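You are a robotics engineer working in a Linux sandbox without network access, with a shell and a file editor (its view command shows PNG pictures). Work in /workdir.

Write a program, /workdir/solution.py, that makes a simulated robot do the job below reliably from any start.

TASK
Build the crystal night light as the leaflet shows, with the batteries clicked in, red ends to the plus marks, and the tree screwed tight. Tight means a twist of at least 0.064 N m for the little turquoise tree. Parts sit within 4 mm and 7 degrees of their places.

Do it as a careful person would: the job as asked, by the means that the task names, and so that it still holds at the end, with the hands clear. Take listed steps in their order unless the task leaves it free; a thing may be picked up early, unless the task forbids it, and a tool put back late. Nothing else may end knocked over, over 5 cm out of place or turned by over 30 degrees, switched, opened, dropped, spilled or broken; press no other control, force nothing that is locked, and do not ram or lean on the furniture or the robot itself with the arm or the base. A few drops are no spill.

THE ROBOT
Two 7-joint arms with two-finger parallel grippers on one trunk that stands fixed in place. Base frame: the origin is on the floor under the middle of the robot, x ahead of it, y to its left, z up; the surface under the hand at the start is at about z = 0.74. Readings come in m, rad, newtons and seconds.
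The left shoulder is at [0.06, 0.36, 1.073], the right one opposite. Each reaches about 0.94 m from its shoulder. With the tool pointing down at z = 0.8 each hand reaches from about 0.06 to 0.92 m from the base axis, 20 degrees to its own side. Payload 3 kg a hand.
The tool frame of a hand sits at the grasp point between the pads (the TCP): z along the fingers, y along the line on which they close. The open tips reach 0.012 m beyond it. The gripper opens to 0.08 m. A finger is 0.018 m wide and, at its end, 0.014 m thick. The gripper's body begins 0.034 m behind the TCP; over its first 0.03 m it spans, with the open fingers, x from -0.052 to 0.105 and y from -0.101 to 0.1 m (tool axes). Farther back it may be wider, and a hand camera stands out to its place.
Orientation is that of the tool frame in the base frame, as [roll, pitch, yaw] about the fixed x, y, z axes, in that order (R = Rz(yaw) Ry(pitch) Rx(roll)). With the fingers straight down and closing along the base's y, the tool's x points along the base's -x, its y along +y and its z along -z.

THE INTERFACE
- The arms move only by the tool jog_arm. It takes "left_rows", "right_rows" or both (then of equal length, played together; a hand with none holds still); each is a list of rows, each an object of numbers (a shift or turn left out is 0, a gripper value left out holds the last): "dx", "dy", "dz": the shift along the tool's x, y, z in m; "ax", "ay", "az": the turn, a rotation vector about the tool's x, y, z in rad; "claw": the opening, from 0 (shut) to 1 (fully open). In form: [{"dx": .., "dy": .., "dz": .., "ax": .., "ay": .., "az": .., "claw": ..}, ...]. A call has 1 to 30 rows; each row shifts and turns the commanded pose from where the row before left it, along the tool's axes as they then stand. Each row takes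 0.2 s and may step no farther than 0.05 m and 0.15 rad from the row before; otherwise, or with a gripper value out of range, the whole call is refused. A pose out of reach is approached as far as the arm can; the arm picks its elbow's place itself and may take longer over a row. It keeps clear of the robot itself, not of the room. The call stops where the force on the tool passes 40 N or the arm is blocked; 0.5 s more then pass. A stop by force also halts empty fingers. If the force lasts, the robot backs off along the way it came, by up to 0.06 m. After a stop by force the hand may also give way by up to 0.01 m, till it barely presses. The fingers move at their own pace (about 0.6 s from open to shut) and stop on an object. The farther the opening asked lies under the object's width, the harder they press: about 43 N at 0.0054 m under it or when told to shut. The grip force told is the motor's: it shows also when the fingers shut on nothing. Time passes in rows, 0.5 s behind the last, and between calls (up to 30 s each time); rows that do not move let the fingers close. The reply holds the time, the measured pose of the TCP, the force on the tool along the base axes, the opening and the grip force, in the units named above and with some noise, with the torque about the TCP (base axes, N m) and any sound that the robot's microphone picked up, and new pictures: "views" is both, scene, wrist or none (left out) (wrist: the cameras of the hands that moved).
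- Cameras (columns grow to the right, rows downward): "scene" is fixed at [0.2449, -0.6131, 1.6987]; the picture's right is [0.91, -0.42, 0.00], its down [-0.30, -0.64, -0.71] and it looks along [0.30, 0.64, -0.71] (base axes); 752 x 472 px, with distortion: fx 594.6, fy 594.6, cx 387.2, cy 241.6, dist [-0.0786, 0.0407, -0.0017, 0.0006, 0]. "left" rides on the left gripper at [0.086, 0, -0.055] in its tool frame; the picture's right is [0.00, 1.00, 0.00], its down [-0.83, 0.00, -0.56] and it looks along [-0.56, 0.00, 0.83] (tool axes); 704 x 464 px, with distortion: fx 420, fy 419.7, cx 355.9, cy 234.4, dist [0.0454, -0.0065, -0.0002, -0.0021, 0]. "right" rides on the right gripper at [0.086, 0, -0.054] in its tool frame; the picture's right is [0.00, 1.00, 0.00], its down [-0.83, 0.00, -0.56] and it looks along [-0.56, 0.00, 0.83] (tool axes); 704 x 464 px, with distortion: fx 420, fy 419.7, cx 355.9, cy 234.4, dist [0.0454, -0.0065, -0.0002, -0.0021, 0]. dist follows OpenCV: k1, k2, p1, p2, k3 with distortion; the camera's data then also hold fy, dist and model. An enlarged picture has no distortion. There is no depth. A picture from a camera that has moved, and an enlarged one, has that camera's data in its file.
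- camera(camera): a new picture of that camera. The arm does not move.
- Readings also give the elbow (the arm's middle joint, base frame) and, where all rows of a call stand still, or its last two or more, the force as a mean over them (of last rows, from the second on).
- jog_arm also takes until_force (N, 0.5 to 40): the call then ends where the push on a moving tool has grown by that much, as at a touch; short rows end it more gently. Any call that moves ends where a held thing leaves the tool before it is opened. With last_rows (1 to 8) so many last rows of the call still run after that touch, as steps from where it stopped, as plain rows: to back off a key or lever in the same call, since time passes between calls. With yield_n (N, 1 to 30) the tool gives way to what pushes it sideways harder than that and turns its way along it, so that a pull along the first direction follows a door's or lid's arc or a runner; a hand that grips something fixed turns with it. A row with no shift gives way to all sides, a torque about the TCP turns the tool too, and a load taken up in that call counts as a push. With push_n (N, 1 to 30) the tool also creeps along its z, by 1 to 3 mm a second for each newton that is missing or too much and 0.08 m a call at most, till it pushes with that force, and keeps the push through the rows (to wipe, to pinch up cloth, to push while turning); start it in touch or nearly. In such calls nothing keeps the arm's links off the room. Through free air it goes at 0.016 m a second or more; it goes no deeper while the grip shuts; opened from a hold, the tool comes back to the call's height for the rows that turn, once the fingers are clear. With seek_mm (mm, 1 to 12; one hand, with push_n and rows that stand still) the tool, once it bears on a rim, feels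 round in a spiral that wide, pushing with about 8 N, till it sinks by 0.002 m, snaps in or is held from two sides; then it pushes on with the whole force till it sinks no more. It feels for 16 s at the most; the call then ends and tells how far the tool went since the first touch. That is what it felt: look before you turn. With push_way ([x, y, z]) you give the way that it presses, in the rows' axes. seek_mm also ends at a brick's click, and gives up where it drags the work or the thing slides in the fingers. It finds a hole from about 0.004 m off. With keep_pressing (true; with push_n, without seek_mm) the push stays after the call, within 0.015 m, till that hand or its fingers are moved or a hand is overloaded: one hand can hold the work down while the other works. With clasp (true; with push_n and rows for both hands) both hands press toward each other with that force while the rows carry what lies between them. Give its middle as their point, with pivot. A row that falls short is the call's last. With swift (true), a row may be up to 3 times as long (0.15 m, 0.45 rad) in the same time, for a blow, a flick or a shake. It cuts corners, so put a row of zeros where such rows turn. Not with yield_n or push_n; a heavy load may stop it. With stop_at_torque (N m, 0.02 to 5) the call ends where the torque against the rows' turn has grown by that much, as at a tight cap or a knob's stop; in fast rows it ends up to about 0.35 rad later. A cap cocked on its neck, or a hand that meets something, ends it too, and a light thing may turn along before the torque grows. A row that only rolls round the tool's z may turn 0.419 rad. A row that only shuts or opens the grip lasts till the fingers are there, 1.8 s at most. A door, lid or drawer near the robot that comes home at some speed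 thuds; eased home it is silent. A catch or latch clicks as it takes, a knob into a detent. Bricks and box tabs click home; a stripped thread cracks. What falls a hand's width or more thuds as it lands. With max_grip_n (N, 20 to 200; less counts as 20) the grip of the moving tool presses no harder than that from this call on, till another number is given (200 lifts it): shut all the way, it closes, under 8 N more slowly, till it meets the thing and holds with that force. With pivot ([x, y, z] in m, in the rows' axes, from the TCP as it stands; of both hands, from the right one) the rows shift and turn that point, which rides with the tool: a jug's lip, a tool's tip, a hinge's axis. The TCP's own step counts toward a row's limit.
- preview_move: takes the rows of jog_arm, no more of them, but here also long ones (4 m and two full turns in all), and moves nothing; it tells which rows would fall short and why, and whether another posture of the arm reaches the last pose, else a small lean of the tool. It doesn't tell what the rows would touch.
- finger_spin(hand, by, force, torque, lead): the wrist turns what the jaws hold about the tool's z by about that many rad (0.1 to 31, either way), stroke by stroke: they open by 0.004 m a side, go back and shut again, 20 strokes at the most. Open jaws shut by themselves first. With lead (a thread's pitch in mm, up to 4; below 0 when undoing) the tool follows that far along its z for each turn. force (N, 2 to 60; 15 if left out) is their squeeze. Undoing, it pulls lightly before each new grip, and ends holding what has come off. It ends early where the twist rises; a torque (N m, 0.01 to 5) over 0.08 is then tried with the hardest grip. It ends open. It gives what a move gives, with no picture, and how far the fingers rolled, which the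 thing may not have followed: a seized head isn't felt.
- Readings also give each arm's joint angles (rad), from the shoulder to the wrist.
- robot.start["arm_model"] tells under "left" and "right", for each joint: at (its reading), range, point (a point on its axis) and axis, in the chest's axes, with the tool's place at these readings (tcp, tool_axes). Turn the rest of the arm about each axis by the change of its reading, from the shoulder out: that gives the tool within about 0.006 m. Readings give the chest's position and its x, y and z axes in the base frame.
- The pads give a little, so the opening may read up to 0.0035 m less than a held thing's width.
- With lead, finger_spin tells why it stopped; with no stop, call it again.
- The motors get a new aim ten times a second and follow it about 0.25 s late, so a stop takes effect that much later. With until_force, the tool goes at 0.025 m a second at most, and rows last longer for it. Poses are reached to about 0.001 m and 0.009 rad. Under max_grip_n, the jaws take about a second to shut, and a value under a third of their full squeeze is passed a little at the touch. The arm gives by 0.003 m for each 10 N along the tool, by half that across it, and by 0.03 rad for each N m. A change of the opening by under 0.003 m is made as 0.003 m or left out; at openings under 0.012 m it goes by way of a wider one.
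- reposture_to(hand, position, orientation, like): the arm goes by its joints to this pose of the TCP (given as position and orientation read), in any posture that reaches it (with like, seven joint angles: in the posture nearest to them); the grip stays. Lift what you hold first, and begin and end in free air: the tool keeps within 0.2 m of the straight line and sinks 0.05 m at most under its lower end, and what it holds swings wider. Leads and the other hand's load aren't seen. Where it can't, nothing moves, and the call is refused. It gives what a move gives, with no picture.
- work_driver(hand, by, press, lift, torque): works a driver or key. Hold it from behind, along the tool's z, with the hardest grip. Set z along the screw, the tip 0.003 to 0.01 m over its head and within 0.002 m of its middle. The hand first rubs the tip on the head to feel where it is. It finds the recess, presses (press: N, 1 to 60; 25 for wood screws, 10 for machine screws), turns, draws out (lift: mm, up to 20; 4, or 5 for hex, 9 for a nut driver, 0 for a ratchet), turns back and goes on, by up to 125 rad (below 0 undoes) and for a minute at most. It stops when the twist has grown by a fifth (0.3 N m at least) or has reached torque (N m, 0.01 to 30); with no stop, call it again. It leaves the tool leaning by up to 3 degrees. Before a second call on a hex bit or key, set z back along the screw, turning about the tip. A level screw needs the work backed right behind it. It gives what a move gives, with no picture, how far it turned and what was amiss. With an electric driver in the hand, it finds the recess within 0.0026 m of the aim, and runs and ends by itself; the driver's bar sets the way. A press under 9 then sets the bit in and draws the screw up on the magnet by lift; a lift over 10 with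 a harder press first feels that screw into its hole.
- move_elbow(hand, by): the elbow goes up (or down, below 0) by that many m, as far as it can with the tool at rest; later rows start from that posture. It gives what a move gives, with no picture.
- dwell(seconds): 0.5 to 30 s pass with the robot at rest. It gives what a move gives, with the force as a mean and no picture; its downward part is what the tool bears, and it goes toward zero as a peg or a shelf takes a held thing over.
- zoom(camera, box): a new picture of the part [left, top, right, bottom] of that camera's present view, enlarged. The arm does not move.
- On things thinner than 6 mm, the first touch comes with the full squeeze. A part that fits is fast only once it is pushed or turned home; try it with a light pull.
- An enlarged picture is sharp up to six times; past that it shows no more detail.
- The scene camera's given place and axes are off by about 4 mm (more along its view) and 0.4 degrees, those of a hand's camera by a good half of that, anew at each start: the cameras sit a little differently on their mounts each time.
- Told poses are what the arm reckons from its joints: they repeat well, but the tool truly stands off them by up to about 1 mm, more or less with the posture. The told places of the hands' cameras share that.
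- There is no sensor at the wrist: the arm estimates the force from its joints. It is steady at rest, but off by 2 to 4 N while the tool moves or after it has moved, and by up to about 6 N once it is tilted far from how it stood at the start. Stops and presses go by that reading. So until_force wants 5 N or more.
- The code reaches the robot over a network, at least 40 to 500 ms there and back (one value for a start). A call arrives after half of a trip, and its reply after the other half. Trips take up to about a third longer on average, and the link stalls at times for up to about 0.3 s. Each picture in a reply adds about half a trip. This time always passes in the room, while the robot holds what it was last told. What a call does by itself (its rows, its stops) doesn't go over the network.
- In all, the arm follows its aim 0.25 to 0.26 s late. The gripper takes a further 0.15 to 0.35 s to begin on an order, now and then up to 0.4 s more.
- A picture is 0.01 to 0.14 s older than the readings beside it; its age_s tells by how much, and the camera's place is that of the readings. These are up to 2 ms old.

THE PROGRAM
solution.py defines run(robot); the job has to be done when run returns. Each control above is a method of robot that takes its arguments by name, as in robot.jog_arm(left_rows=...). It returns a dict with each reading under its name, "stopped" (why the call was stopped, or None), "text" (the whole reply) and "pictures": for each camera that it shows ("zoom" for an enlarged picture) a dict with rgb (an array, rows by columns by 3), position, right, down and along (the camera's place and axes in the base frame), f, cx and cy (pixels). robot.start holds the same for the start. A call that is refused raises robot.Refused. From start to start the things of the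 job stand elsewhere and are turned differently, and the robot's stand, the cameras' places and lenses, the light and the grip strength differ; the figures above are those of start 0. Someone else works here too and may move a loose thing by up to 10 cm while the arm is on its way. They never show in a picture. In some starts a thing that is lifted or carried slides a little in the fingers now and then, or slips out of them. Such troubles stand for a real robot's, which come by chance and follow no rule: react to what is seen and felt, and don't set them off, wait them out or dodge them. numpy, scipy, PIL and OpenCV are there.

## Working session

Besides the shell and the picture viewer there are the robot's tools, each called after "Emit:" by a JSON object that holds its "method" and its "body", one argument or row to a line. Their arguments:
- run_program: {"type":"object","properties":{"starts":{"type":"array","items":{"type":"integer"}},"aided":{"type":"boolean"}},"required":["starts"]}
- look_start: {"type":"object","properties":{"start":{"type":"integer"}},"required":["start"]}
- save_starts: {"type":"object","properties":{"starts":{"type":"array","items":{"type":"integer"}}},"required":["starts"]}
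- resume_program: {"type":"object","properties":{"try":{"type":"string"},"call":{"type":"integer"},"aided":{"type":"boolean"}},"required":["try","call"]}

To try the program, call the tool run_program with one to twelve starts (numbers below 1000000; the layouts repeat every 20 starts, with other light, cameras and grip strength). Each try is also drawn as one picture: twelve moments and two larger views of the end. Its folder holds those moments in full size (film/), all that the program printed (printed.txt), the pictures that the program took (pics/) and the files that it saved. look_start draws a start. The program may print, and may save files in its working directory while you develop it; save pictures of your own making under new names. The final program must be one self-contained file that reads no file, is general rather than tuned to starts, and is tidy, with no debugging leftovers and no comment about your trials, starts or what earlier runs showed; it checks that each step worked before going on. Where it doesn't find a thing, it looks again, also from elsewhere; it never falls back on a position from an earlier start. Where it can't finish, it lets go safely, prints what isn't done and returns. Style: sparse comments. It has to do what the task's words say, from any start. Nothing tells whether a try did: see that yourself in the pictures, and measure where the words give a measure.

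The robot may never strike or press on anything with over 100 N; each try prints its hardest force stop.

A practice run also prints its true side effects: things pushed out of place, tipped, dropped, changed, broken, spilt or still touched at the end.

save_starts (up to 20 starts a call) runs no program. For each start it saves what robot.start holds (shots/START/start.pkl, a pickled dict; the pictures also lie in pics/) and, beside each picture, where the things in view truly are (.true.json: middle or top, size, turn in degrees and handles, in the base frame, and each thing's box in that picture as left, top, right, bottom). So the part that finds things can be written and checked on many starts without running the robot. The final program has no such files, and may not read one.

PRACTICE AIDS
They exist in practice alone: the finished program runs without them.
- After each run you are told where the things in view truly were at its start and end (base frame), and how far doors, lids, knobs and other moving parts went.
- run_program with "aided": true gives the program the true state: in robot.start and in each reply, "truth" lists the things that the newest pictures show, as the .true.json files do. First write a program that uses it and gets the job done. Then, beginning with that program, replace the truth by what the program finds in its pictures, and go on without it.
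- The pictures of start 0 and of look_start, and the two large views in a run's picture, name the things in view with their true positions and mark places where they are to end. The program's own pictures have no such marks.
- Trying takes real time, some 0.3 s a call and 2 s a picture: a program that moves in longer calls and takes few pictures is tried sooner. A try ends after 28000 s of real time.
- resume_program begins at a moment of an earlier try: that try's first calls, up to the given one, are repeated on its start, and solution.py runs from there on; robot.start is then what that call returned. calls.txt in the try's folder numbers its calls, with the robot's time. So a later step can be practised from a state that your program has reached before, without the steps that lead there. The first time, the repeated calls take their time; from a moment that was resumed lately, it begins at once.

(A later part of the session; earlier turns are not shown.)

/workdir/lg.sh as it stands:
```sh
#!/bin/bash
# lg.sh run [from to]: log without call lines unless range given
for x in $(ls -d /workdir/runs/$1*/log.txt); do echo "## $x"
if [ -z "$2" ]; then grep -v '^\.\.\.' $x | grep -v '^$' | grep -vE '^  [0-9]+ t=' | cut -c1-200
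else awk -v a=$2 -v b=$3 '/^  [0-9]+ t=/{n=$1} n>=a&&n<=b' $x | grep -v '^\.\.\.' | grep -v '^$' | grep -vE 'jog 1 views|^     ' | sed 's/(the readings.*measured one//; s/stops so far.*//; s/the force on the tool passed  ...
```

```bash
cd /workdir && cat src/f_plan.py src/d_arm.py
```

```text
# ---------------------------------------------------------------- planning

HOVER = 60 * MM
READY = np.array((0.2, -0.1, 0, 2.0, 0, 1.5, -0.8))
# goals: poses for the thing; rise: how high over them it arrives; slack: how far the fingers open there;
# stroke: how far the hand has to roll there; risks: a cost for each goal.
Errand = namedtuple('Errand', 'goals rise leans slack stroke risks')
# grasp: the tool in the thing's frame; posture: that of the arm over the thing.
Plan = namedtuple('Plan', 'cost planner thing errand grasp width opening posture')
# A push along the table with shut fingers. tool: where it begins; stroke: its way.
Sweep = namedtuple('Sweep', 'cost planner thing tool stroke posture')


def grasps(thing, leans):
    """Tool poses that hold the thing, with its width there and their cost."""
    options = []
    up = Z if any(map(lean_of, thing.kind.rests)) else thing.T[:3, 2]
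    middles = carry(thing.T, [np.array(hold.middle) * MM for hold in thing.kind.holds])
    for hold, middle in zip(thing.kind.holds, middles):
        if middle[2] < middles[:, 2].max() - 9 * MM:
            continue
        for line in np.vstack([hold.lines, np.negative(hold.lines)]) @ thing.T[:3, :3].T:
            for lean in np.array(leans) * DEG if abs(line[2]) < 0.4 else []:
                z = carry(turn(line, lean), unit(line * (line @ up) - up))
                depth = min((hold.reach - 9 * abs(np.sin(lean))) * MM / np.cos(lean) - TIP, -2 * MM)
                tool = pose(middle + depth * z, np.column_stack([np.cross(line, z), line, z]))
                seen_end_on = np.linalg.norm((inv(thing.T) @ tool @ CAMERA)[:2, 3]) < 45 * MM
                options.append((tool, hold.width * MM, hold.cost + 3 * seen_end_on))
    return [np.array([option[k] for option in options]) for k in range(3)]


def raised(poses, height):
    return shift(z=height) @ poses


class Planner:
    """Chooses grasps, postures and ways for one arm that keep clear of the scene and of the other arm."""

    def __init__(self, arm, other, scene):
        self.arm, self.scene, self.chain = arm, scene, arm.chain
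        self.bounds = other.parked_boxes()
        self.shunned = []
        self.chance = np.random.default_rng(0)

    def obstacles(self, without=None):
        return self.scene.obstacles(without) + self.bounds

    def hand_room(self, tools, widths, boxes):
        return self.scene.clearance(hand_points(tools, widths), HAND_ROOM, boxes + [self.chain.column])

    def arm_room(self, q, boxes):
        return np.minimum(self.scene.clearance(self.chain.balls(q), self.chain.ball_radii, boxes), self.chain.own_room(q))

    def crowding(self, tools, widths, boxes):
        """A cost for the hand at these poses and just over them; endless where it does not fit."""
        cost = np.full(len(tools), np.inf)
        fits = self.hand_room(tools, widths, boxes) > -0.3 * MM
        if fits.any():
            room = np.minimum(*[self.hand_room(backed(tools[fits], d), widths[fits], boxes) for d in (9 * MM, HOVER)])
            tilt = np.arccos(np.clip(-tools[fits, 2, 2], -1, 1))
            cost[fits] = np.where((room > 0) & (tilt < 70 * DEG), 2.5 * np.exp(-room / (3 * MM)) + 2 * tilt, np.inf)
        return cost

    def postures(self, lows, highs, boxes, stroke=0):
        """For pairs of tool poses, the best posture at the high one that goes on to the low one, and its cost."""
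        chain, seeds = self.chain, self.chain.seeds(lows)
        n = seeds.shape[1]
        q, reached = chain.solve(np.repeat(lows, n, 0), seeds.reshape(-1, 7))
        cost, live = np.full(len(q), np.inf), np.flatnonzero(reached)
        if len(live):
            q[live], fine = chain.solve(highs[live // n], q[live])
            stops = [q[live]]
            for roll in (0, stroke) if stroke else (0,):
                stop, reached = chain.solve(lows[live // n] @ turn(Z, roll), stops[-1], as_jogged=True)
                stops, fine = stops + [stop], fine & reached
            room = np.min([self.arm_room(stop, boxes) for stop in stops], 0) - 12 * MM
            effort = np.max([chain.strain(stop) for stop in stops], 0) + 0.5 * np.abs(stops[1] - stops[0]).max(1)
            for shunned in self.shunned:
                effort += 3 * (np.abs(stops[0] - shunned).max(1) < 0.35)
            cost[live] = np.where(fine & (room > 0), effort + 2 * np.exp(-np.abs(room) / 0.015), np.inf)
        cost = cost.reshape(-1, n)
        return q.reshape(-1, n, 7)[np.arange(len(lows)), cost.argmin(1)], cost.min(1)

    def rate(self, tools, highs, widths, boxes, stroke=0):
        """Postures and costs for the hand at these poses."""
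        keys = np.round(np.column_stack([tools[:, :3].reshape(-1, 12), widths]), 4) + 0.0
        _, first, back = np.unique(keys, axis=0, return_index=True, return_inverse=True)
        cost = np.max([self.crowding(tools[first] @ turn(Z, roll), widths[first], boxes)
                       for roll in np.linspace(0, stroke, 7 if stroke else 1)], 0)
        q, fits = np.zeros((len(first), 7)), np.isfinite(cost)
        if fits.any():
            q[fits], extra = self.postures(tools[first[fits]], highs[first[fits]], boxes, stroke)
            cost[fits] += extra
        return q[back.ravel()], cost[back.ravel()]

    def plan(self, thing, errand):
        """The best way to take the thing, so that it can then be set on one of the errand's goals."""
        boxes = self.obstacles(thing)
        tools, widths, cost = grasps(thing, errand.leans)
        if not len(tools) or not errand.goals:
            return None
        tools, widths, cost = np.tile(tools, (2, 1, 1)), np.tile(widths, 2), np.r_[cost, cost + 1.5]
        openings = np.minimum(widths + np.repeat((16 * MM, 5 * MM), len(widths) // 2), 0.08)
        starts, extra = self.rate(tools, backed(tools, HOVER), openings, boxes)
        body = hand_points(tools, widths)[:, HAND_SIDE == 0]
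        cost = np.where(self.scene.clearance(body, 0, thing.boxes()) > 0, cost + extra, np.inf)
        order = np.argsort(cost)[:np.isfinite(cost).sum()]
        best = None
        for batch in np.array_split(order, len(order) // 16 + 1):
            if not len(batch) or best and best.cost < cost[batch[0]] + 1.5:
                break
            i, j = np.array(list(product(batch, range(len(errand.goals))))).T
            held = inv(thing.T) @ tools[i]
            ends = np.array(errand.goals)[j] @ held
            stops, extra = self.rate(ends, raised(ends, errand.rise), widths[i] + errand.slack, boxes, errand.stroke)
            total = cost[i] + extra + errand.risks[j] + 0.15 * np.abs(stops - starts[i]).sum(1)
            k = np.argmin(total)
            if total[k] < (best.cost if best else np.inf):
                best = Plan(total[k], self, thing, errand, held[k], widths[i[k]], openings[i[k]], starts[i[k]])
        return best

    def deliveries(self, load, errand):
        """The goals that the thing in the fingers can be set on, best first, each with the posture over it."""
        if not errand.goals:
            return []
        ends = np.array(errand.goals) @ inv(load.T)
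        widths = np.full(len(ends), self.arm.width + errand.slack)
        stops, cost = self.rate(ends, raised(ends, errand.rise), widths, self.obstacles(), errand.stroke)
        order = np.argsort(cost + errand.risks + 0.15 * np.abs(stops - self.arm.q).sum(1))
        return [(errand.goals[k], stops[k]) for k in order if np.isfinite(cost[k])]

    def elbowroom(self, thing, spots):
        """How far these places lie from other things: as they are, and with the tall ones counted wider."""
        scene = self.scene
        boxes = [box for other in scene.things + [scene.lamp()] if other is not thing for box in other.boxes()]
        gaps = np.array([box.gap(spots) for box in boxes])
        heights = [max(box.corners[:, 2].max() - scene.table, np.ptp(thing.kind.skin[:, 2]), 0.04) for box in boxes]
        return gaps.min(0), (gaps - 0.4 * (np.array(heights)[:, None] - 0.04)).min(0)

    def sweep(self, thing):
        """The best push that brings a hemmed-in thing toward the open."""
        scene, boxes = self.scene, self.obstacles(thing)
        points, lengths = carry(thing.T, thing.kind.skin), np.linspace(0, 44 * MM, 12)
        options = []
        for heading in spun(pose(), 48):
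            way = heading[:3, 0]
            paths = points + lengths[:, None, None] * way
            room = np.min([box.gap(paths).min(1) for box in boxes], 0)
            n = np.cumprod((room > min(room[0], 0) - 2.5 * MM) & (paths[..., 0].min(1) > scene.front + 0.02)).sum()
            if n < 5:
                continue
            gains = self.elbowroom(thing, thing.middle + np.outer((lengths[n - 1], 2 * lengths[n - 1]), way))[1]
            rear = ((points - thing.middle) @ way).min() - 2 * MM
            for turned, lean, side in product(spun(heading, 4), np.array((0, -15, 15, -30, 30)) * DEG, (0, -5, 5)):
                tool = turned @ turn(Y, lean) @ DOWN
                tip = carry(tool, slab(9, 14, TIP / MM, TIP / MM))
                tool[:3, 3] = thing.middle + (rear - (tip @ way).max()) * way + side * MM * heading[:3, 1]
                tool[2, 3] = scene.table + 3 * MM - tip[:, 2].min()
                options.append((tool, (lengths[n - 1] + 2 * MM) * way, abs(side) / 5 - 100 * gains.mean()))
        if not options:
            return None
        tools, strokes, cost = map(np.array, zip(*options))
        for share in (0.5, 1):
            ahead = tools.copy()
            ahead[:, :3, 3] += share * strokes
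            cost = cost + 0.3 * self.crowding(ahead, np.zeros(len(tools)), boxes)
        starts, extra = self.rate(tools, backed(tools, HOVER), np.zeros(len(tools)), self.obstacles())
        k = np.argmin(cost + extra)
        return Sweep(cost[k] + extra[k], self, thing, tools[k], strokes[k], starts[k]) if cost[k] + extra[k] < np.inf else None

    def free_spots(self, thing, radius, count=4):
        """The roomiest places on the table for the thing, those near it first."""
        scene = self.scene
        spots = grid(range(70, 420, 12), range(-650, -120, 12), [5]) + (scene.front, scene.left, scene.table)
        gaps, room = np.array(self.elbowroom(thing, spots)) - radius
        cramped = np.maximum(0.33 - np.linalg.norm((spots - self.chain.points[0])[:, :2], axis=1), 0)
        way = np.linalg.norm(spots - thing.middle, axis=1)
        score = np.minimum(room, 0.035) - 0.03 * way - 0.3 * cramped - 0.15 * scene.brink(spots[:, 0])
        score[(gaps < 8 * MM) | (spots[:, 0] < scene.front + radius + 0.03)] = -1
        chosen = []
        while len(chosen) < count and score.max() > -1:
            chosen.append(spots[np.argmax(score)] - 5 * MM * Z)
            score[np.linalg.norm(spots - chosen[-1], axis=1) < 0.07] = -1
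        return chosen

    def load_room(self, tools, load, boxes):
        points = carry(load.T, load.kind.skin) @ tools[:, :3, :3].swapaxes(1, 2) + tools[:, None, :3, 3]
        return self.scene.clearance(points, 0, boxes + [self.chain.column])

    def passable(self, stops, load, boxes, margin, overhang):
        """Whether the way through these postures keeps clear; it may be tight near its two ends only."""
        q = np.vstack([np.linspace(a, b, int(np.abs(b - a).max() / 0.03) + 3) for a, b in zip(stops, stops[1:])])
        tools = self.chain.tools(q)
        room = np.minimum(self.hand_room(tools, self.arm.width, boxes), self.arm_room(q, boxes))
        if load:
            room = np.minimum(room, self.load_room(tools, load, boxes))
            ahead = tools[:, 0] @ np.r_[load.middle, 1]
            if not overhang and ahead.min() < min(ahead[0], ahead[-1], self.scene.front + 0.09) - 15 * MM:
                return False
        way = 0.9 * MM * np.arange(len(q))
        return (room > np.minimum(np.minimum(room[0] + way, room[-1] + way[::-1]), margin) - 2 * MM).all()

    def detours(self, start, goal):
        """Postures to pass between two others: none, then ever higher ones, then ones off to any side."""
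        yield []
        between = np.linspace(start, goal, 5)
        tools, levels = self.chain.tools(between), []
        for height in tools[[0, -1], 2, 3].min() + np.array((0.03, 0.06, 0.1, 0.15, 0.21, 0.28)):
            tools[:, 2, 3] = np.maximum(tools[:, 2, 3], height)
            levels.append(self.chain.solve(tools, between)[0])
            for chosen in ([2], [1], [3], [0], [4], [1, 3], [0, 4], [0, 2, 4], [0, 1, 2, 3, 4]):
                yield list(levels[-1][chosen])
        for k in range(120):
            vias = levels[k % len(levels)][::2] + self.chance.normal(0, [[0.04], [0.25], [0.04]], (3, 7))
            vias[1] += self.chance.random() * (READY - vias[1])
            yield list(np.clip(vias, self.chain.low + 0.06, self.chain.high - 0.06))

    def route(self, goal, load):
        """Postures that lead to the goal: with room to spare and the load over the table, if that can be had."""
        boxes = self.obstacles()
        for margin, overhang in ((18 * MM, False), (18 * MM, True), (8 * MM, True))[not load:]:
            for vias in self.detours(self.arm.q, goal):
                if self.passable([self.arm.q, *vias, goal], load, boxes, margin, overhang):
                    if overhang and load: log('overhang', margin)
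                    return [*vias, goal]
        raise Stuck('there is no clear way')

# ---------------------------------------------------------------- the arms

DOWN = turn(Y, np.pi)
CAMERA = pose((0.086, 0, -0.055)) @ turn(Y, -34.2 * DEG) @ turn(Z, np.pi / 2)
TIP = 12.3 * MM
TWIST = 0.09
PARKED = {'left': (0, -0.45, 0, 1.7, 0, 1.3, 0), 'right': (-0.36, -0.45, 0, 2.4, 0, 1.19, -0.36)}


def finger_solids(width):
    inner = width / 2 / MM
    return [grid(xs, (side * (inner + a), side * (inner + b)), zs) for side in (-1, 1)
            for xs, a, b, zs in (((-9, 9), 0, 14, (-8, TIP / MM)), ((-10, 10), 9, 21, (-17, -8)),
                                 ((-11, 11), 11, 27, (-36, -17)))]


def make_hand():
    """The shut hand as points, the room that each wants, and the side to which each moves on opening."""
    pieces = [(skin(solid, 6 * MM), 0.3, np.sign(solid[0, 1] + solid[-1, 1])) for solid in finger_solids(0)]
    pieces += [(grid(range(-9, 10, 3), side * np.linspace(0, 14, 7), [TIP / MM]), 0.3, side) for side in (-1, 1)]
    pieces += [(skin(grid((-21, 21), (-99, 99), (-37, -37)), 9 * MM), 3.5, 0),
               (skin(grid((-23, 23), (-102, 102), (-150, -50)), 25 * MM), 4, 0),
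               (skin(grid((-52, -30), (-17, 17), (-83, -46)), 12 * MM), 3, 0),
               (carry(CAMERA, skin(grid((-17, 17), (-12, 12), (-25, 1)), 12 * MM)), 4, 0),
               (grid([0], [0], range(-245, -130, 27)), 56, 0)]
    table = np.vstack([np.column_stack([p, np.full(len(p), room * MM), np.full(len(p), side)]) for p, room, side in pieces])
    return table[:, :3], table[:, 3], table[:, 4]


HAND, HAND_ROOM, HAND_SIDE = make_hand()


def hand_points(tools, widths):
    local = HAND + np.reshape(widths, (-1, 1, 1)) / 2 * HAND_SIDE[:, None] * Y
    return local @ tools[:, :3, :3].swapaxes(1, 2) + tools[:, None, :3, 3]


def backed(tools, distance):
    """Tool poses drawn back, half way between straight up and along the fingers."""
    tools = np.array(tools)
    tools[..., :3, 3] += distance * unit(Z - tools[..., :3, 2])
    return tools


class Chain:
    """Kinematics of one arm, for many postures at once."""

    def __init__(self, start, hand):
        model = start['arm_model'][hand]
        chest = pose(start['chest position'], np.transpose(start['chest axes']))
        self.rest = np.array(model['at'])
        self.low, self.high = np.transpose(model['range'])
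        self.points = carry(chest, model['point'])
        self.axes = unit(np.array(model['axis']) @ chest[:3, :3].T)
        self.tool = chest @ pose(model['tcp'], Rotation.from_matrix(np.transpose(model['tool_axes'])).as_matrix())
        shoulder, upper, elbow, wrist = self.points[[0, 2, 3, 4]]
        self.sense = -np.sign(self.axes[0, 2])
        hinge, back, side = self.axes[3:6] * [[1], [self.sense], [1]]
        balls = [(3, (shoulder + upper) / 2, 75), (3, upper, 70), (3, elbow + 0.055 * hinge, 75),
                 (3, elbow - 0.055 * hinge, 75), (4, wrist + 0.37 * back, 75), (4, wrist + 0.3 * back, 72),
                 (5, wrist + 0.22 * back, 68), (5, wrist + 0.15 * back - 0.065 * side, 55),
                 (5, wrist + 0.07 * back - 0.085 * side, 52), (5, wrist - 0.075 * side, 66), (5, wrist, 66),
                 (7, carry(self.tool, -0.235 * Z), 56), (7, carry(self.tool, -0.15 * Z), 56)]
        self.ball_links, self.ball_points, radii = map(np.array, zip(*balls))
        self.ball_radii = radii * MM
        self.column = Box(grid((-98, 98), (-85, 85), (-400, 90)), pose(shoulder))

    def links(self, q):
        frames = [np.tile(np.eye(4), (len(q), 1, 1))]
        for point, axis, angle in zip(self.points, self.axes, (q - self.rest).T):
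            joint = frames[0].copy()
            joint[:, :3, :3] = Rotation.from_rotvec(angle[:, None] * axis).as_matrix()
            joint[:, :3, 3] = point - joint[:, :3, :3] @ point
            frames.append(frames[-1] @ joint)
        return np.stack(frames, 1)

    def tools(self, q):
        return self.links(q)[:, 7] @ self.tool

    def balls(self, q):
        links = self.links(q)[:, self.ball_links]
        return np.einsum('nkij,kj->nki', links[..., :3, :3], self.ball_points) + links[..., :3, 3]

    def own_room(self, q):
        """The spare room between forearm and wrist and the arm's own shoulder."""
        balls = self.balls(q)[:, 6:] - self.points[0]
        axis = self.links(q)[:, 1, None, :3, :3] @ self.axes[1]
        cheek = axis * np.clip((balls * axis).sum(-1, keepdims=True), -0.075, 0.075)
        gaps = np.minimum(np.linalg.norm(balls - cheek, axis=-1), np.linalg.norm(balls[..., :2], axis=-1) - 0.04
                          + np.maximum(balls[..., 2], 0))
        return (gaps - self.ball_radii[6:]).min(1) - 0.068

    def solve(self, targets, q, as_jogged=False):
        """Postures near q that reach the targets, and which of them do. A jog does not shun the joints' ends."""
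        for _ in range(25):
            links = self.links(q)
            tools = links[:, 7] @ self.tool
            twist = Rotation.from_matrix(targets[:, :3, :3] @ tools[:, :3, :3].swapaxes(1, 2)).as_rotvec()
            error = np.hstack([targets[:, :3, 3] - tools[:, :3, 3], 0.25 * twist])
            axes = np.einsum('nkij,kj->nki', links[:, :7, :3, :3], self.axes)
            points = np.einsum('nkij,kj->nki', links[:, :7, :3, :3], self.points) + links[:, :7, :3, 3]
            J = np.concatenate([np.cross(axes, tools[:, None, :3, 3] - points), 0.25 * axes], 2)
            ease = 1 if as_jogged else np.clip(np.minimum(q - self.low, self.high - q) / 0.5, 0.15, 1)[..., None] ** 2
            step = (ease * J @ np.linalg.solve(J.swapaxes(1, 2) @ (ease * J) + 1e-4 * np.eye(6), error[..., None]))[..., 0]
            step /= np.maximum(np.abs(step).max(1, keepdims=True) / (0.12 if as_jogged else 0.4), 1)
            q = np.clip(q + step, self.low + 0.06, self.high - 0.06)
        return q, np.linalg.norm(error, axis=1) < 0.5 * MM

    def seeds(self, targets):
        """For each target, postures to start from: the elbow up or swung aside, the wrist either way round."""
        offset = targets[:, :3, 3] - self.points[0]
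        bearing = self.sense * np.arctan2(offset[:, 1], offset[:, 0])
        yaw = self.sense * np.arctan2(-targets[:, 0, 1], targets[:, 1, 1])
        q = np.tile([(0, 0.3, 0, 2.0, 0, 1.0, 0), (0.9, 0.5, -0.7, 2.2, 0.4, 1.0, 0), (-0.7, 0.4, 0.6, 2.2, -0.3, 1.0, 0),
                     (1.4, 0.8, -1.3, 2.2, 0.9, 1.0, -0.4), (0.6, 0.3, -0.4, 2.8, 1.3, 0.2, -1.2),
                     (0.6, 0.3, -0.4, 2.8, 2.3, 0.2, -2.1), (-0.6, 0.3, 0.4, 2.8, -1.3, 0.2, 1.2),
                     (-0.6, 0.3, 0.4, 2.8, -2.3, 0.2, 2.1)], (len(targets), 1, 1))
        q[..., 0] -= bearing[:, None]
        q[..., 6] = (q[..., 6] + (yaw - bearing)[:, None] + 0.8 + np.pi) % (2 * np.pi) - np.pi - 0.8
        return np.clip(q, self.low + 0.1, self.high - 0.1)

    def strain(self, q):
        room = np.minimum(q - self.low, self.high - q) - (0, 0, 0, 0, 0, 0.25, 0)
        lift = self.balls(q)[:, 2:4, 2].mean(1) - self.points[0, 2]
        return 2 * np.exp(-room / 0.15).sum(1) + 2 * np.exp(-(q[:, 3] - 0.45) / 0.2) + 3 * (0.33 - lift)


class Arm:
    """One arm, its gripper and its camera."""

    def __init__(self, robot, hand):
        self.robot, self.hand = robot, hand
        self.chain = Chain(robot.start, hand)
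        self.parked = np.array(PARKED[hand], float)
        self.mount, self.calibrated = CAMERA, False
        self.grey = np.full(3, 115.0)
        self.snapped = False
        self.note(robot.start)

    def note(self, reply):
        hand = self.hand
        self.T = pose(reply[f'{hand}_position'], Rotation.from_euler('xyz', reply[f'{hand}_orientation']).as_matrix())
        self.q = np.array(reply[f'{hand}_joint angles'])
        self.width = reply[f'{hand}_width']
        self.pressing = reply[f'{hand}_ft_force'][2] > 12
        self.stopped = reply.get('stopped')
        self.snapped |= 'snap' in str(reply.get('heard'))
        return reply

    def parked_boxes(self):
        chain, q = self.chain, self.parked[None]
        balls = [Box(slab(r, r, -r, r), pose(ball)) for ball, r in zip(chain.balls(q)[0], chain.ball_radii / MM)]
        return [chain.column, Box(grid((-55, 105), (-105, 105), (-150, 15)), chain.tools(q)[0]), *balls]

    def jog(self, rows, **options):
        return self.note(self.robot.jog_arm(**{f'{self.hand}_rows': rows}, **options))

    def glide(self, goal, stride=15 * MM, **options):
        """A straight move in rows of about this stride. Tells whether it went all the way."""
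        if self.pressing:
            self.push(5)  # A move that starts under load would jolt.
        step = step_of(inv(self.T) @ goal)
        n = int(np.clip(np.ceil(max(np.linalg.norm(step[:3]) / stride, np.linalg.norm(step[3:]) / 0.1)), 1, 30))
        stations = [nudge(step * k / n) for k in range(n + 1)]
        self.jog([dict(zip(('dx', 'dy', 'dz', 'ax', 'ay', 'az'), step_of(inv(a) @ b).tolist()))
                  for a, b in zip(stations, stations[1:])], **options)
        return not self.stopped

    def reach(self, goal, tolerance=1.2 * MM, **options):
        for _ in range(3):
            if apart(self.T, goal) < tolerance and angle_between(self.T, goal) < 7 * tolerance:
                return
            if not self.glide(goal, **options):
                raise Stuck(f'the hand was stopped: {self.stopped}')
        if apart(self.T, goal) > 2 * MM + tolerance:
            raise Stuck('the arm fell short')

    def lower(self, goal):
        """Goes on till it touches. An early touch may be the noise of the force reading, so it feels again."""
        for _ in range(3):
            if self.glide(goal, 1.2 * MM, until_force=6) or apart(self.T, goal) < 7 * MM:
                return

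    def push(self, force, **options):
        """Presses straight down."""
        self.jog([{}] * 12, push_n=force, push_way=(-self.T[2, :3]).tolist(), **options)

    def spin(self, angle):
        """Screws what the fingers hold in or out. Tells how far they rolled."""
        reply = self.robot.finger_spin(hand=self.hand, by=float(angle), force=20.0, torque=TWIST, lead=float(np.sign(angle)))
        return self.note(reply)['fingers rolled']

    def swing(self, q):
        """Goes to a posture by the joints, in legs: short ones where the wrist is straight or the arm refuses."""
        start, done = self.q, 0
        straight = min(start[5], q[5]) < 0.15 and max(start[5], q[5]) > -0.15
        leg = 1 / np.ceil(np.abs(q - start).max() / (0.2 if straight else 1) + 0.01)
        while done < 0.999:
            stop = start + min(done + leg, 1) * (q - start)
            T = self.chain.tools(stop[None])[0]
            try:
                self.note(self.robot.reposture_to(hand=self.hand, position=T[:3, 3].tolist(), like=stop.tolist(),
                                                  orientation=Rotation.from_matrix(T[:3, :3]).as_euler('xyz').tolist()))
            except self.robot.Refused as refusal:
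                if leg * np.abs(q - start).max() < 0.2:
                    raise Stuck(f'the arm refused a move: {refusal}') from refusal
                leg /= 2
                continue
            if self.stopped:
                raise Stuck(f'the arm was stopped: {self.stopped}')
            done += leg

    def open(self, width):
        self.jog([{'claw': float(np.clip(width / 0.08, 0, 1))}, {}])

    def shut(self, squeeze):
        self.jog([{'claw': 0.0}, {}, {}], max_grip_n=squeeze)

    def look(self, blockers=()):
        picture = self.jog([{}], views='wrist')['pictures'][self.hand]
        fingers = [Box(solid, self.T, 2 * MM) for solid in finger_solids(self.width)]
        view = View(picture, self.T, self.mount, [*fingers, *blockers])
        view.balance(self.grey)
        return view
```

```bash
cd /workdir && python sm.py 045_start87 | cut -c1-260 | head -80
```

```text
## 045_start87
[66] calibration [-1.58 -1.58 -2.21 -1.66 -2.33 -1.79] [-3.5 0.7 0. 0. 0. -5.82] [0.5 0.41 0.86 0.64]
[66] calibration [-1.7 -0.16 0.48 -0.75 -3.58 -4.44] [-4.18 -0.35 0. 0. 0. -2.2 ] [0.26 0.36 0.43 0.93]
[66] calibration [-1.74 -1.62 -2.27 -1.83 -1.33 -1.35] [-3.49 0.72 0. 0. 0. -5.77] [0.49 0.41 0.86 0.67]
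[66] calibration [-1.77 -0.09 0.82 -0.98 -2.84 -4.59] [-3.96 -0.52 0. 0. 0. -2.16] [0.28 0.32 0.39 0.93]
[66] calibration [-1.77 -1.58 -2.34 -1.53 -1.14 -0.76] [-3.49 0.74 0. 0. 0. -6.19] [0.5 0.41 0.86 0.66]
Setback: the views of the base disagree dq0.45@96
[129] calibration [-1.96 -1.67 -2.61 -1.17 -1. 0.39] [-3.86 2.52 0. 0. 0. -4.59] [0.62 0.4 0.87 0.58]
131 battery c2.4 l0 w14 insp0.51 insp0.5 load0.87/5.0/5 car0.48 car0.46 h0.9 <snap> h-2.8 S0.92/3.4
159 battery c5.3 l0 w14 h4.5 <snap> h-0.6 S0.9/1.8
190 battery c7.7 l10 w14 insp0.53
205 battery c8.2 l10 w14
208 battery c8.3 l10 w14 h3.7 <snap> h-0.7 E77/141@235 S0.9/0.4
249 board c4.9 l10 w17
264 board c5.0 l10 w25 insp0.5
Setback: the board is not where it was
316 board c5.1 l10 w17
327 board c5.1 l10 w17 h-0.5 h-0.5 E82/263@359 S0.94/0.5
364 cover c2.0 l10 w24 !!52N@373 h1.0 h0.9 S0.82/0.5
392 crystal c1.6 l0 w14
397 crystal c1.7 l0 w14 h0.5 h0.5 S0.88/1.2
424 crystal c1.7 l0 w14
428 crystal c1.9 l10 w14
433 crystal c1.9 l10 w14 h0.8 h0.8 S0.86/1.2
459 crystal c2.7 l20 w14
463 crystal c2.8 l20 w14 insp0.49
Setback: the crystal is not where it was
476 crystal c2.7 l20 w14
480 crystal c2.8 l20 w14 h0.1 h0.1 S0.85/0.4
506 crystal c3.1 l10 w14
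510 crystal c3.1 l10 w14 h1.2 h1.1 E65/227@532 S0.86/1.2
538 tree c1.2 l0 w50
562 tree c4.5 l28 w50
589 tree c2.1 l0 w50 h3.3 h3.2 rolled18.4T S0.72/1.6 car0.48
645 case c2.2 l0 w23 <thud>
Setback: the arm was stopped: stopped (left hand): the held thing left the tool; the commanded pose is now the car0.5 car0.54 car0.53 car0.52
Setback: the hands cannot get at the case
Setback: the hands cannot get at the case car0.53
Setback: the hands cannot get at the case
Setback: the hands cannot get at the case
Setback: the hands cannot get at the case
Setback: the hands cannot get at the case
Setback: the hands cannot get at the case
Setback: the hands cannot get at the case
Setback: the hands cannot get at the case
Setback: the hands cannot get at the case car0.51
Setback: the hands cannot get at the case
[956] END due case
```

```bash
cd /workdir && W=190 ./lg.sh 045_start87 640 720 | head -70; ls runs/045_start87 | grep -v ov_ | head -20; ls runs/045_start87/film
```

```text
## /workdir/runs/045_start87/log.txt
  640 t=1276.9 jog L1 views=wrist p=[368.7 265.  938.6] F=[-0.3 -0.1 -0.7] w=77.6 g=0    
[640] seated tree 0.72 [-0.17 -1.56 -0.    0.    0.   24.47]
  641 t=1279.4 rep L0  p=[ 434.1  290.3 1036.2] F=[-1.9  0.  -1.5] w=77.6 g=0  q=0.26,-0.32,-0.07,2.47,-0.03,1.24,-0.78 way=0.89  
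  642 t=1281.6 rep L0  p=[ 459.1  299.4 1150.8] F=[-1.6  1.3 -0.4] w=77.6 g=0  q=0.14,-0.16,-0.02,2.00,0.06,1.79,0.12 way=0.91  
  643 t=1282.7 jog L1 views=wrist p=[ 459.1  299.2 1150.8] F=[-1.6  1.3 -0.4] w=77.6 g=0    
[643] glance False cov 0.93/3 cry 1.00/4 cry 1.00/4
  644 t=1284.9 rep L0  p=[397.  266.3 961.9] F=[-0.9  1.3  1.1] w=77.6 g=0  q=0.18,-0.12,0.03,2.48,0.11,1.30,0.15 way=0.48  
  645 t=1286.0 jog L1 views=wrist p=[396.9 266.5 961.9] F=[-0.7  1.2  1. ] w=77.6 g=0    
[645] carrier 0.48 [-2.51 -1.07  0.    0.    0.    0.79]
[645] upright [0.74 0.   0.26 0.14 0.47 0.23 0.13] [-0.09  0.06  0.01 -2.32 -0.13 -1.03]
[645] upright [0.74 0.09 0.29 0.75 0.23 0.   0.19] [-0.02 -0.2  -0.   -1.38  3.85  2.64]
[645] upright [0.74 0.15 0.05 0.   0.7  0.68 0.32] [-0.16  0.01  0.02 -2.   -3.12  1.93]
[645] upright [0.7  0.05 0.1  0.   0.09 0.7  0.7 ] [-0.14  0.03  0.    0.05 -4.39  0.17]
[645] == take case 2.2 [663.22 485.28 822.  ] lean 0 0.0232 0.0392
  646 t=1289.5 rep L0  p=[663.5 485.3 959. ] F=[ 0.2 -0.7  0.1] w=77.6 g=0  q=-0.19,0.33,-0.01,1.93,0.01,0.89,-0.63 way=0.78  
  647 t=1292.0 jog L2  p=[663.2 485.2 959.2] F=[ 0.6 -0.6  0.3] w=38.8 g=0    
  648 t=1293.0 jog L1 views=wrist p=[663.2 485.2 959.2] F=[ 0.6 -0.6  0.4] w=38.8 g=0    
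[648] inspect case False [0.56 0.84] [-0.63  0.42  0.    0.    0.   -0.8 ]
  649 t=1295.3 jog L6  p=[662.7 485.7 926. ] F=[0.  1.  1.9] w=38.8 g=0    
  650 t=1296.4 jog L1 views=wrist p=[662.8 485.7 926.3] F=[0.  1.1 1.6] w=38.8 g=0    
[650] inspect case False [0.6  0.78] [ 0.14 -0.14  0.    0.    0.   -0.03]
  651 t=1298.4 jog L4 until=9 p=[662.4 485.6 915. ] F=[-0.1  1.4  0.7] w=38.8 g=0    
  652 t=1300.8 jog L7 until=9 p=[662.5 485.7 899.7] F=[-0.3  0.8  1.4] w=38.8 g=0    
  653 t=1302.6 jog L3 max_g=70 p=[662.5 485.7 899.8] F=[-0.7  0.4  0.9] w=23.7 g=37    
  654 t=1304.2 jog L4  p=[662.9 485.4 914.8] F=[-0.9  1.2 -5.8] w=23.7 g=37    
  655 t=1305.5 jog L2  p=[662.4 485.4 939.5] F=[-0.4  0.9 -4.8] w=23.7 g=38    
  656 t=1306.5 jog L1 views=wrist p=[662.5 485.4 939.6] F=[-0.5  1.  -4.6] w=23.7 g=37    
[656] load case 0.93 [ 0.34  0.16 -1.43 -0.09  0.   -0.35] 
  657 t=1308.4 rep L0  p=[ 662.6  485.  1038.6] F=[ 0.   0.9 -6.2] w=23.7 g=37  q=-0.20,0.23,-0.01,1.85,0.01,1.06,-0.64 way=0.22  
  658 t=1309.8 rep L0  p=[ 628.9  434.  1071. ] F=[-3.6  1.3  1. ] w=0.0 g=29 dq=0.37 q=-0.17,0.08,0.02,1.98,0.07,1.07,-0.62 way=0.15 stopped: the held thing left the tool; the commanded pos
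Setback: the arm was stopped: stopped (left hand): the held thing left the tool; the commanded pose is now the measured one
  659 t=1311.9 rep L0  p=[ 455.5  328.6 1069. ] F=[-1.1  1.1 -0.7] w=0.0 g=29  q=0.06,-0.11,0.00,2.16,0.03,1.62,0.05 way=0.67  
  660 t=1312.9 jog L1 views=wrist p=[ 455.6  328.7 1068.9] F=[-1.5  1.3 -0.5] w=0.0 g=28    
  661 t=1315.2 rep L0  p=[ 634.6  368.8 1075. ] F=[-1.8  0.5 -0.2] w=0.0 g=28  q=0.02,0.36,-0.04,1.52,0.01,1.68,-0.02 way=0.64  
  662 t=1316.2 jog L1 views=wrist p=[ 634.6  369.3 1074.5] F=[-1.8  0.8 -0.4] w=0.0 g=28    
  663 t=1318.2 rep L0  p=[ 594.6   47.4 1069.3] F=[-0.5  2.4  0.2] w=0.0 g=28  q=0.42,0.57,0.04,1.23,0.21,1.81,0.46 way=0.48  
  664 t=1319.3 jog L1 views=wrist p=[ 595.5   49.1 1069.1] F=[-1.8  0.3 -0.2] w=0.0 g=29    
  665 t=1321.3 rep L0  p=[ 455.5  -11.1 1069.5] F=[0.6 1.8 0.5] w=0.0 g=29  q=0.59,0.24,0.05,1.73,0.29,1.60,0.59 way=0.50  
  666 t=1322.4 jog L1 views=wrist p=[ 455.8  -11.1 1069.1] F=[0.3 2.1 0.4] w=0.0 g=29    
[666] fallen case 0.44 [479. 376. 810.] L83
  667 t=1333.5 rep L0  p=[ 458.3  298.9 1151. ] F=[-1.  -1.3 -0.3] w=0.0 g=29  q=0.13,-0.16,-0.01,2.01,0.06,1.78,0.12 way=0.47  
  668 t=1334.5 jog L1 views=wrist p=[ 458.6  298.8 1150.9] F=[-1.  -1.  -0.3] w=0.0 g=29    
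[668] glance False
  669 t=1336.8 rep L0  p=[393.9 266.5 961.8] F=[-1.4  0.5 -0.3] w=0.0 g=28  q=0.17,-0.13,0.04,2.48,0.12,1.30,0.15 way=0.48  
  670 t=1337.9 jog L1 views=wrist p=[393.9 266.4 961.6] F=[-1.5  0.8 -0.2] w=0.0 g=29    
[670] carrier 0.65 [-0.74 -1.33  0.    0.    0.   -0.26]
[670] upright [0.75 0.   0.36 0.1  0.41 0.21 0.2 ] [-0.02  0.02  0.04 -0.05  1.79 -0.49]
[670] upright [0.77 0.   0.53 0.   0.23 0.27 0.22] [-0.13 -0.06  0.05 -0.17  0.33  2.09]
[670] upright [0.74 0.12 0.09 0.74 0.33 0.19 0.  ] [ 0.16  0.05  0.03 -2.16 -0.64  1.18]
[670] upright [0.72 0.1  0.1  0.11 0.19 0.29 0.14] [-0.01  0.03  0.   -0.58 -0.94 -0.12]
[670] == sweep case -3.3 [478.79 376.31 810.18] [-28.    36.49   0.  ]
  671 t=1348.5 rep L0  p=[427.3 280.4 948.1] F=[-1.6 -0.2 -0.3] w=0.0 g=28 dq=0.17 q=0.20,-0.01,0.04,2.39,-0.05,1.30,-0.75 way=0.90  
  672 t=1350.7 rep L0  p=[463.5 287.6 933.7] F=[-1.2  0.9 -0.5] w=0.0 g=29  q=-0.08,0.11,0.34,2.28,-0.21,1.30,-1.66 way=0.91  
  673 t=1352.9 rep L0  p=[503.4 289.6 921.3] F=[-0.9  1.6  1.2] w=0.0 g=29  q=-0.23,0.24,0.50,2.18,-0.37,1.30,-2.57 way=0.91  
  674 t=1355.2 rep L0  p=[546.3 287.8 916.2] F=[-1.2  0.8 -0.5] w=0.0 g=29  q=-0.38,0.36,0.67,2.08,-0.53,1.30,-3.47 way=0.90  
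  675 t=1356.5 rep L0  p=[546.4 287.4 816.7] F=[-1.4  1.1  0.7] w=0.0 g=28  q=-0.31,0.57,0.58,2.07,-0.68,1.16,-3.34 way=0.21  
  676 t=1357.7 jog L1 views=wrist p=[546.4 287.8 816.4] F=[-1.2  0.6  0.7] w=0.0 g=29    
[676] inspect case True [0.81 0.89] [ 4.17 -2.59 -1.8  -0.16  0.3  -0.02]
  677 t=1359.4 jog L3 max_g=20 p=[546.4 287.8 816.4] F=[-1.2  0.6  0.8] w=0.0 g=29    
  678 t=1361.6 jog L6 until=9 p=[545.7 291.8 782.3] F=[0.5 2.  1.9] w=0.0 g=29    
  679 t=1364.7 jog L11 until=7 p=[541.1 297.8 756.2] F=[0.4 0.4 1.7] w=0.0 g=29    
  680 t=1370.4 jog L24 until=6 p=[512.5 335.4 756.1] F=[0.  0.3 1.7] w=0.0 g=29    
  681 t=1371.5 jog L1  p=[513.6 333.2 756. ] F=[-1.6  2.7  0.3] w=0.0 g=29    
  682 t=1374.5 jog L11  p=[524.  320.8 814. ] F=[-1.5  1.6 -1.4] w=0.0 g=29  ELBOW=40 room=125 q=-0.37,0.50,0.57,2.18,-0.69,1.09,-3.37  
  683 t=1376.3 rep L0  p=[523.5 322.  914.6] F=[-1.2  1.3 -1.4] w=0.0 g=29  q=-0.48,0.28,0.70,2.19,-0.53,1.23,-3.51 way=0.23  
  684 t=1378.5 rep L0  p=[504.5 362.2 966.9] F=[ 0.5  1.6 -0.5] w=0.0 g=28  q=-0.45,0.11,0.60,2.21,-0.41,1.34,-2.65 way=0.87  
  685 t=1380.6 rep L0  p=[ 477.8  387.  1026.4] F=[-0.5  1.3 -1.8] w=0.0 g=29 dq=0.18 q=-0.46,-0.07,0.53,2.23,-0.27,1.44,-1.81 way=0.84  
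  686 t=1382.8 rep L0  p=[ 445.4  398.  1084. ] F=[-0.1  0.1 -0.8] w=0.0 g=29  q=-0.20,-0.23,0.18,2.25,-0.15,1.55,-0.95 way=0.86  
  687 t=1385.2 rep L0  p=[ 407.9  398.7 1136.6] F=[ 0.2  0.6 -0.3] w=0.0 g=29  q=-0.10,-0.39,0.01,2.27,-0.04,1.66,-0.09 way=0.86  
calls.txt
ck.pkl
film
film.png
log.txt
pics
printed.txt
solution.py
00_0s.png
01_67s.png
02_112s.png
03_198s.png
04_313s.png
05_479s.png
06_776s.png
07_959s.png
08_1189s.png
09_1463s.png
10_1804s.png
11_2146s.png
```

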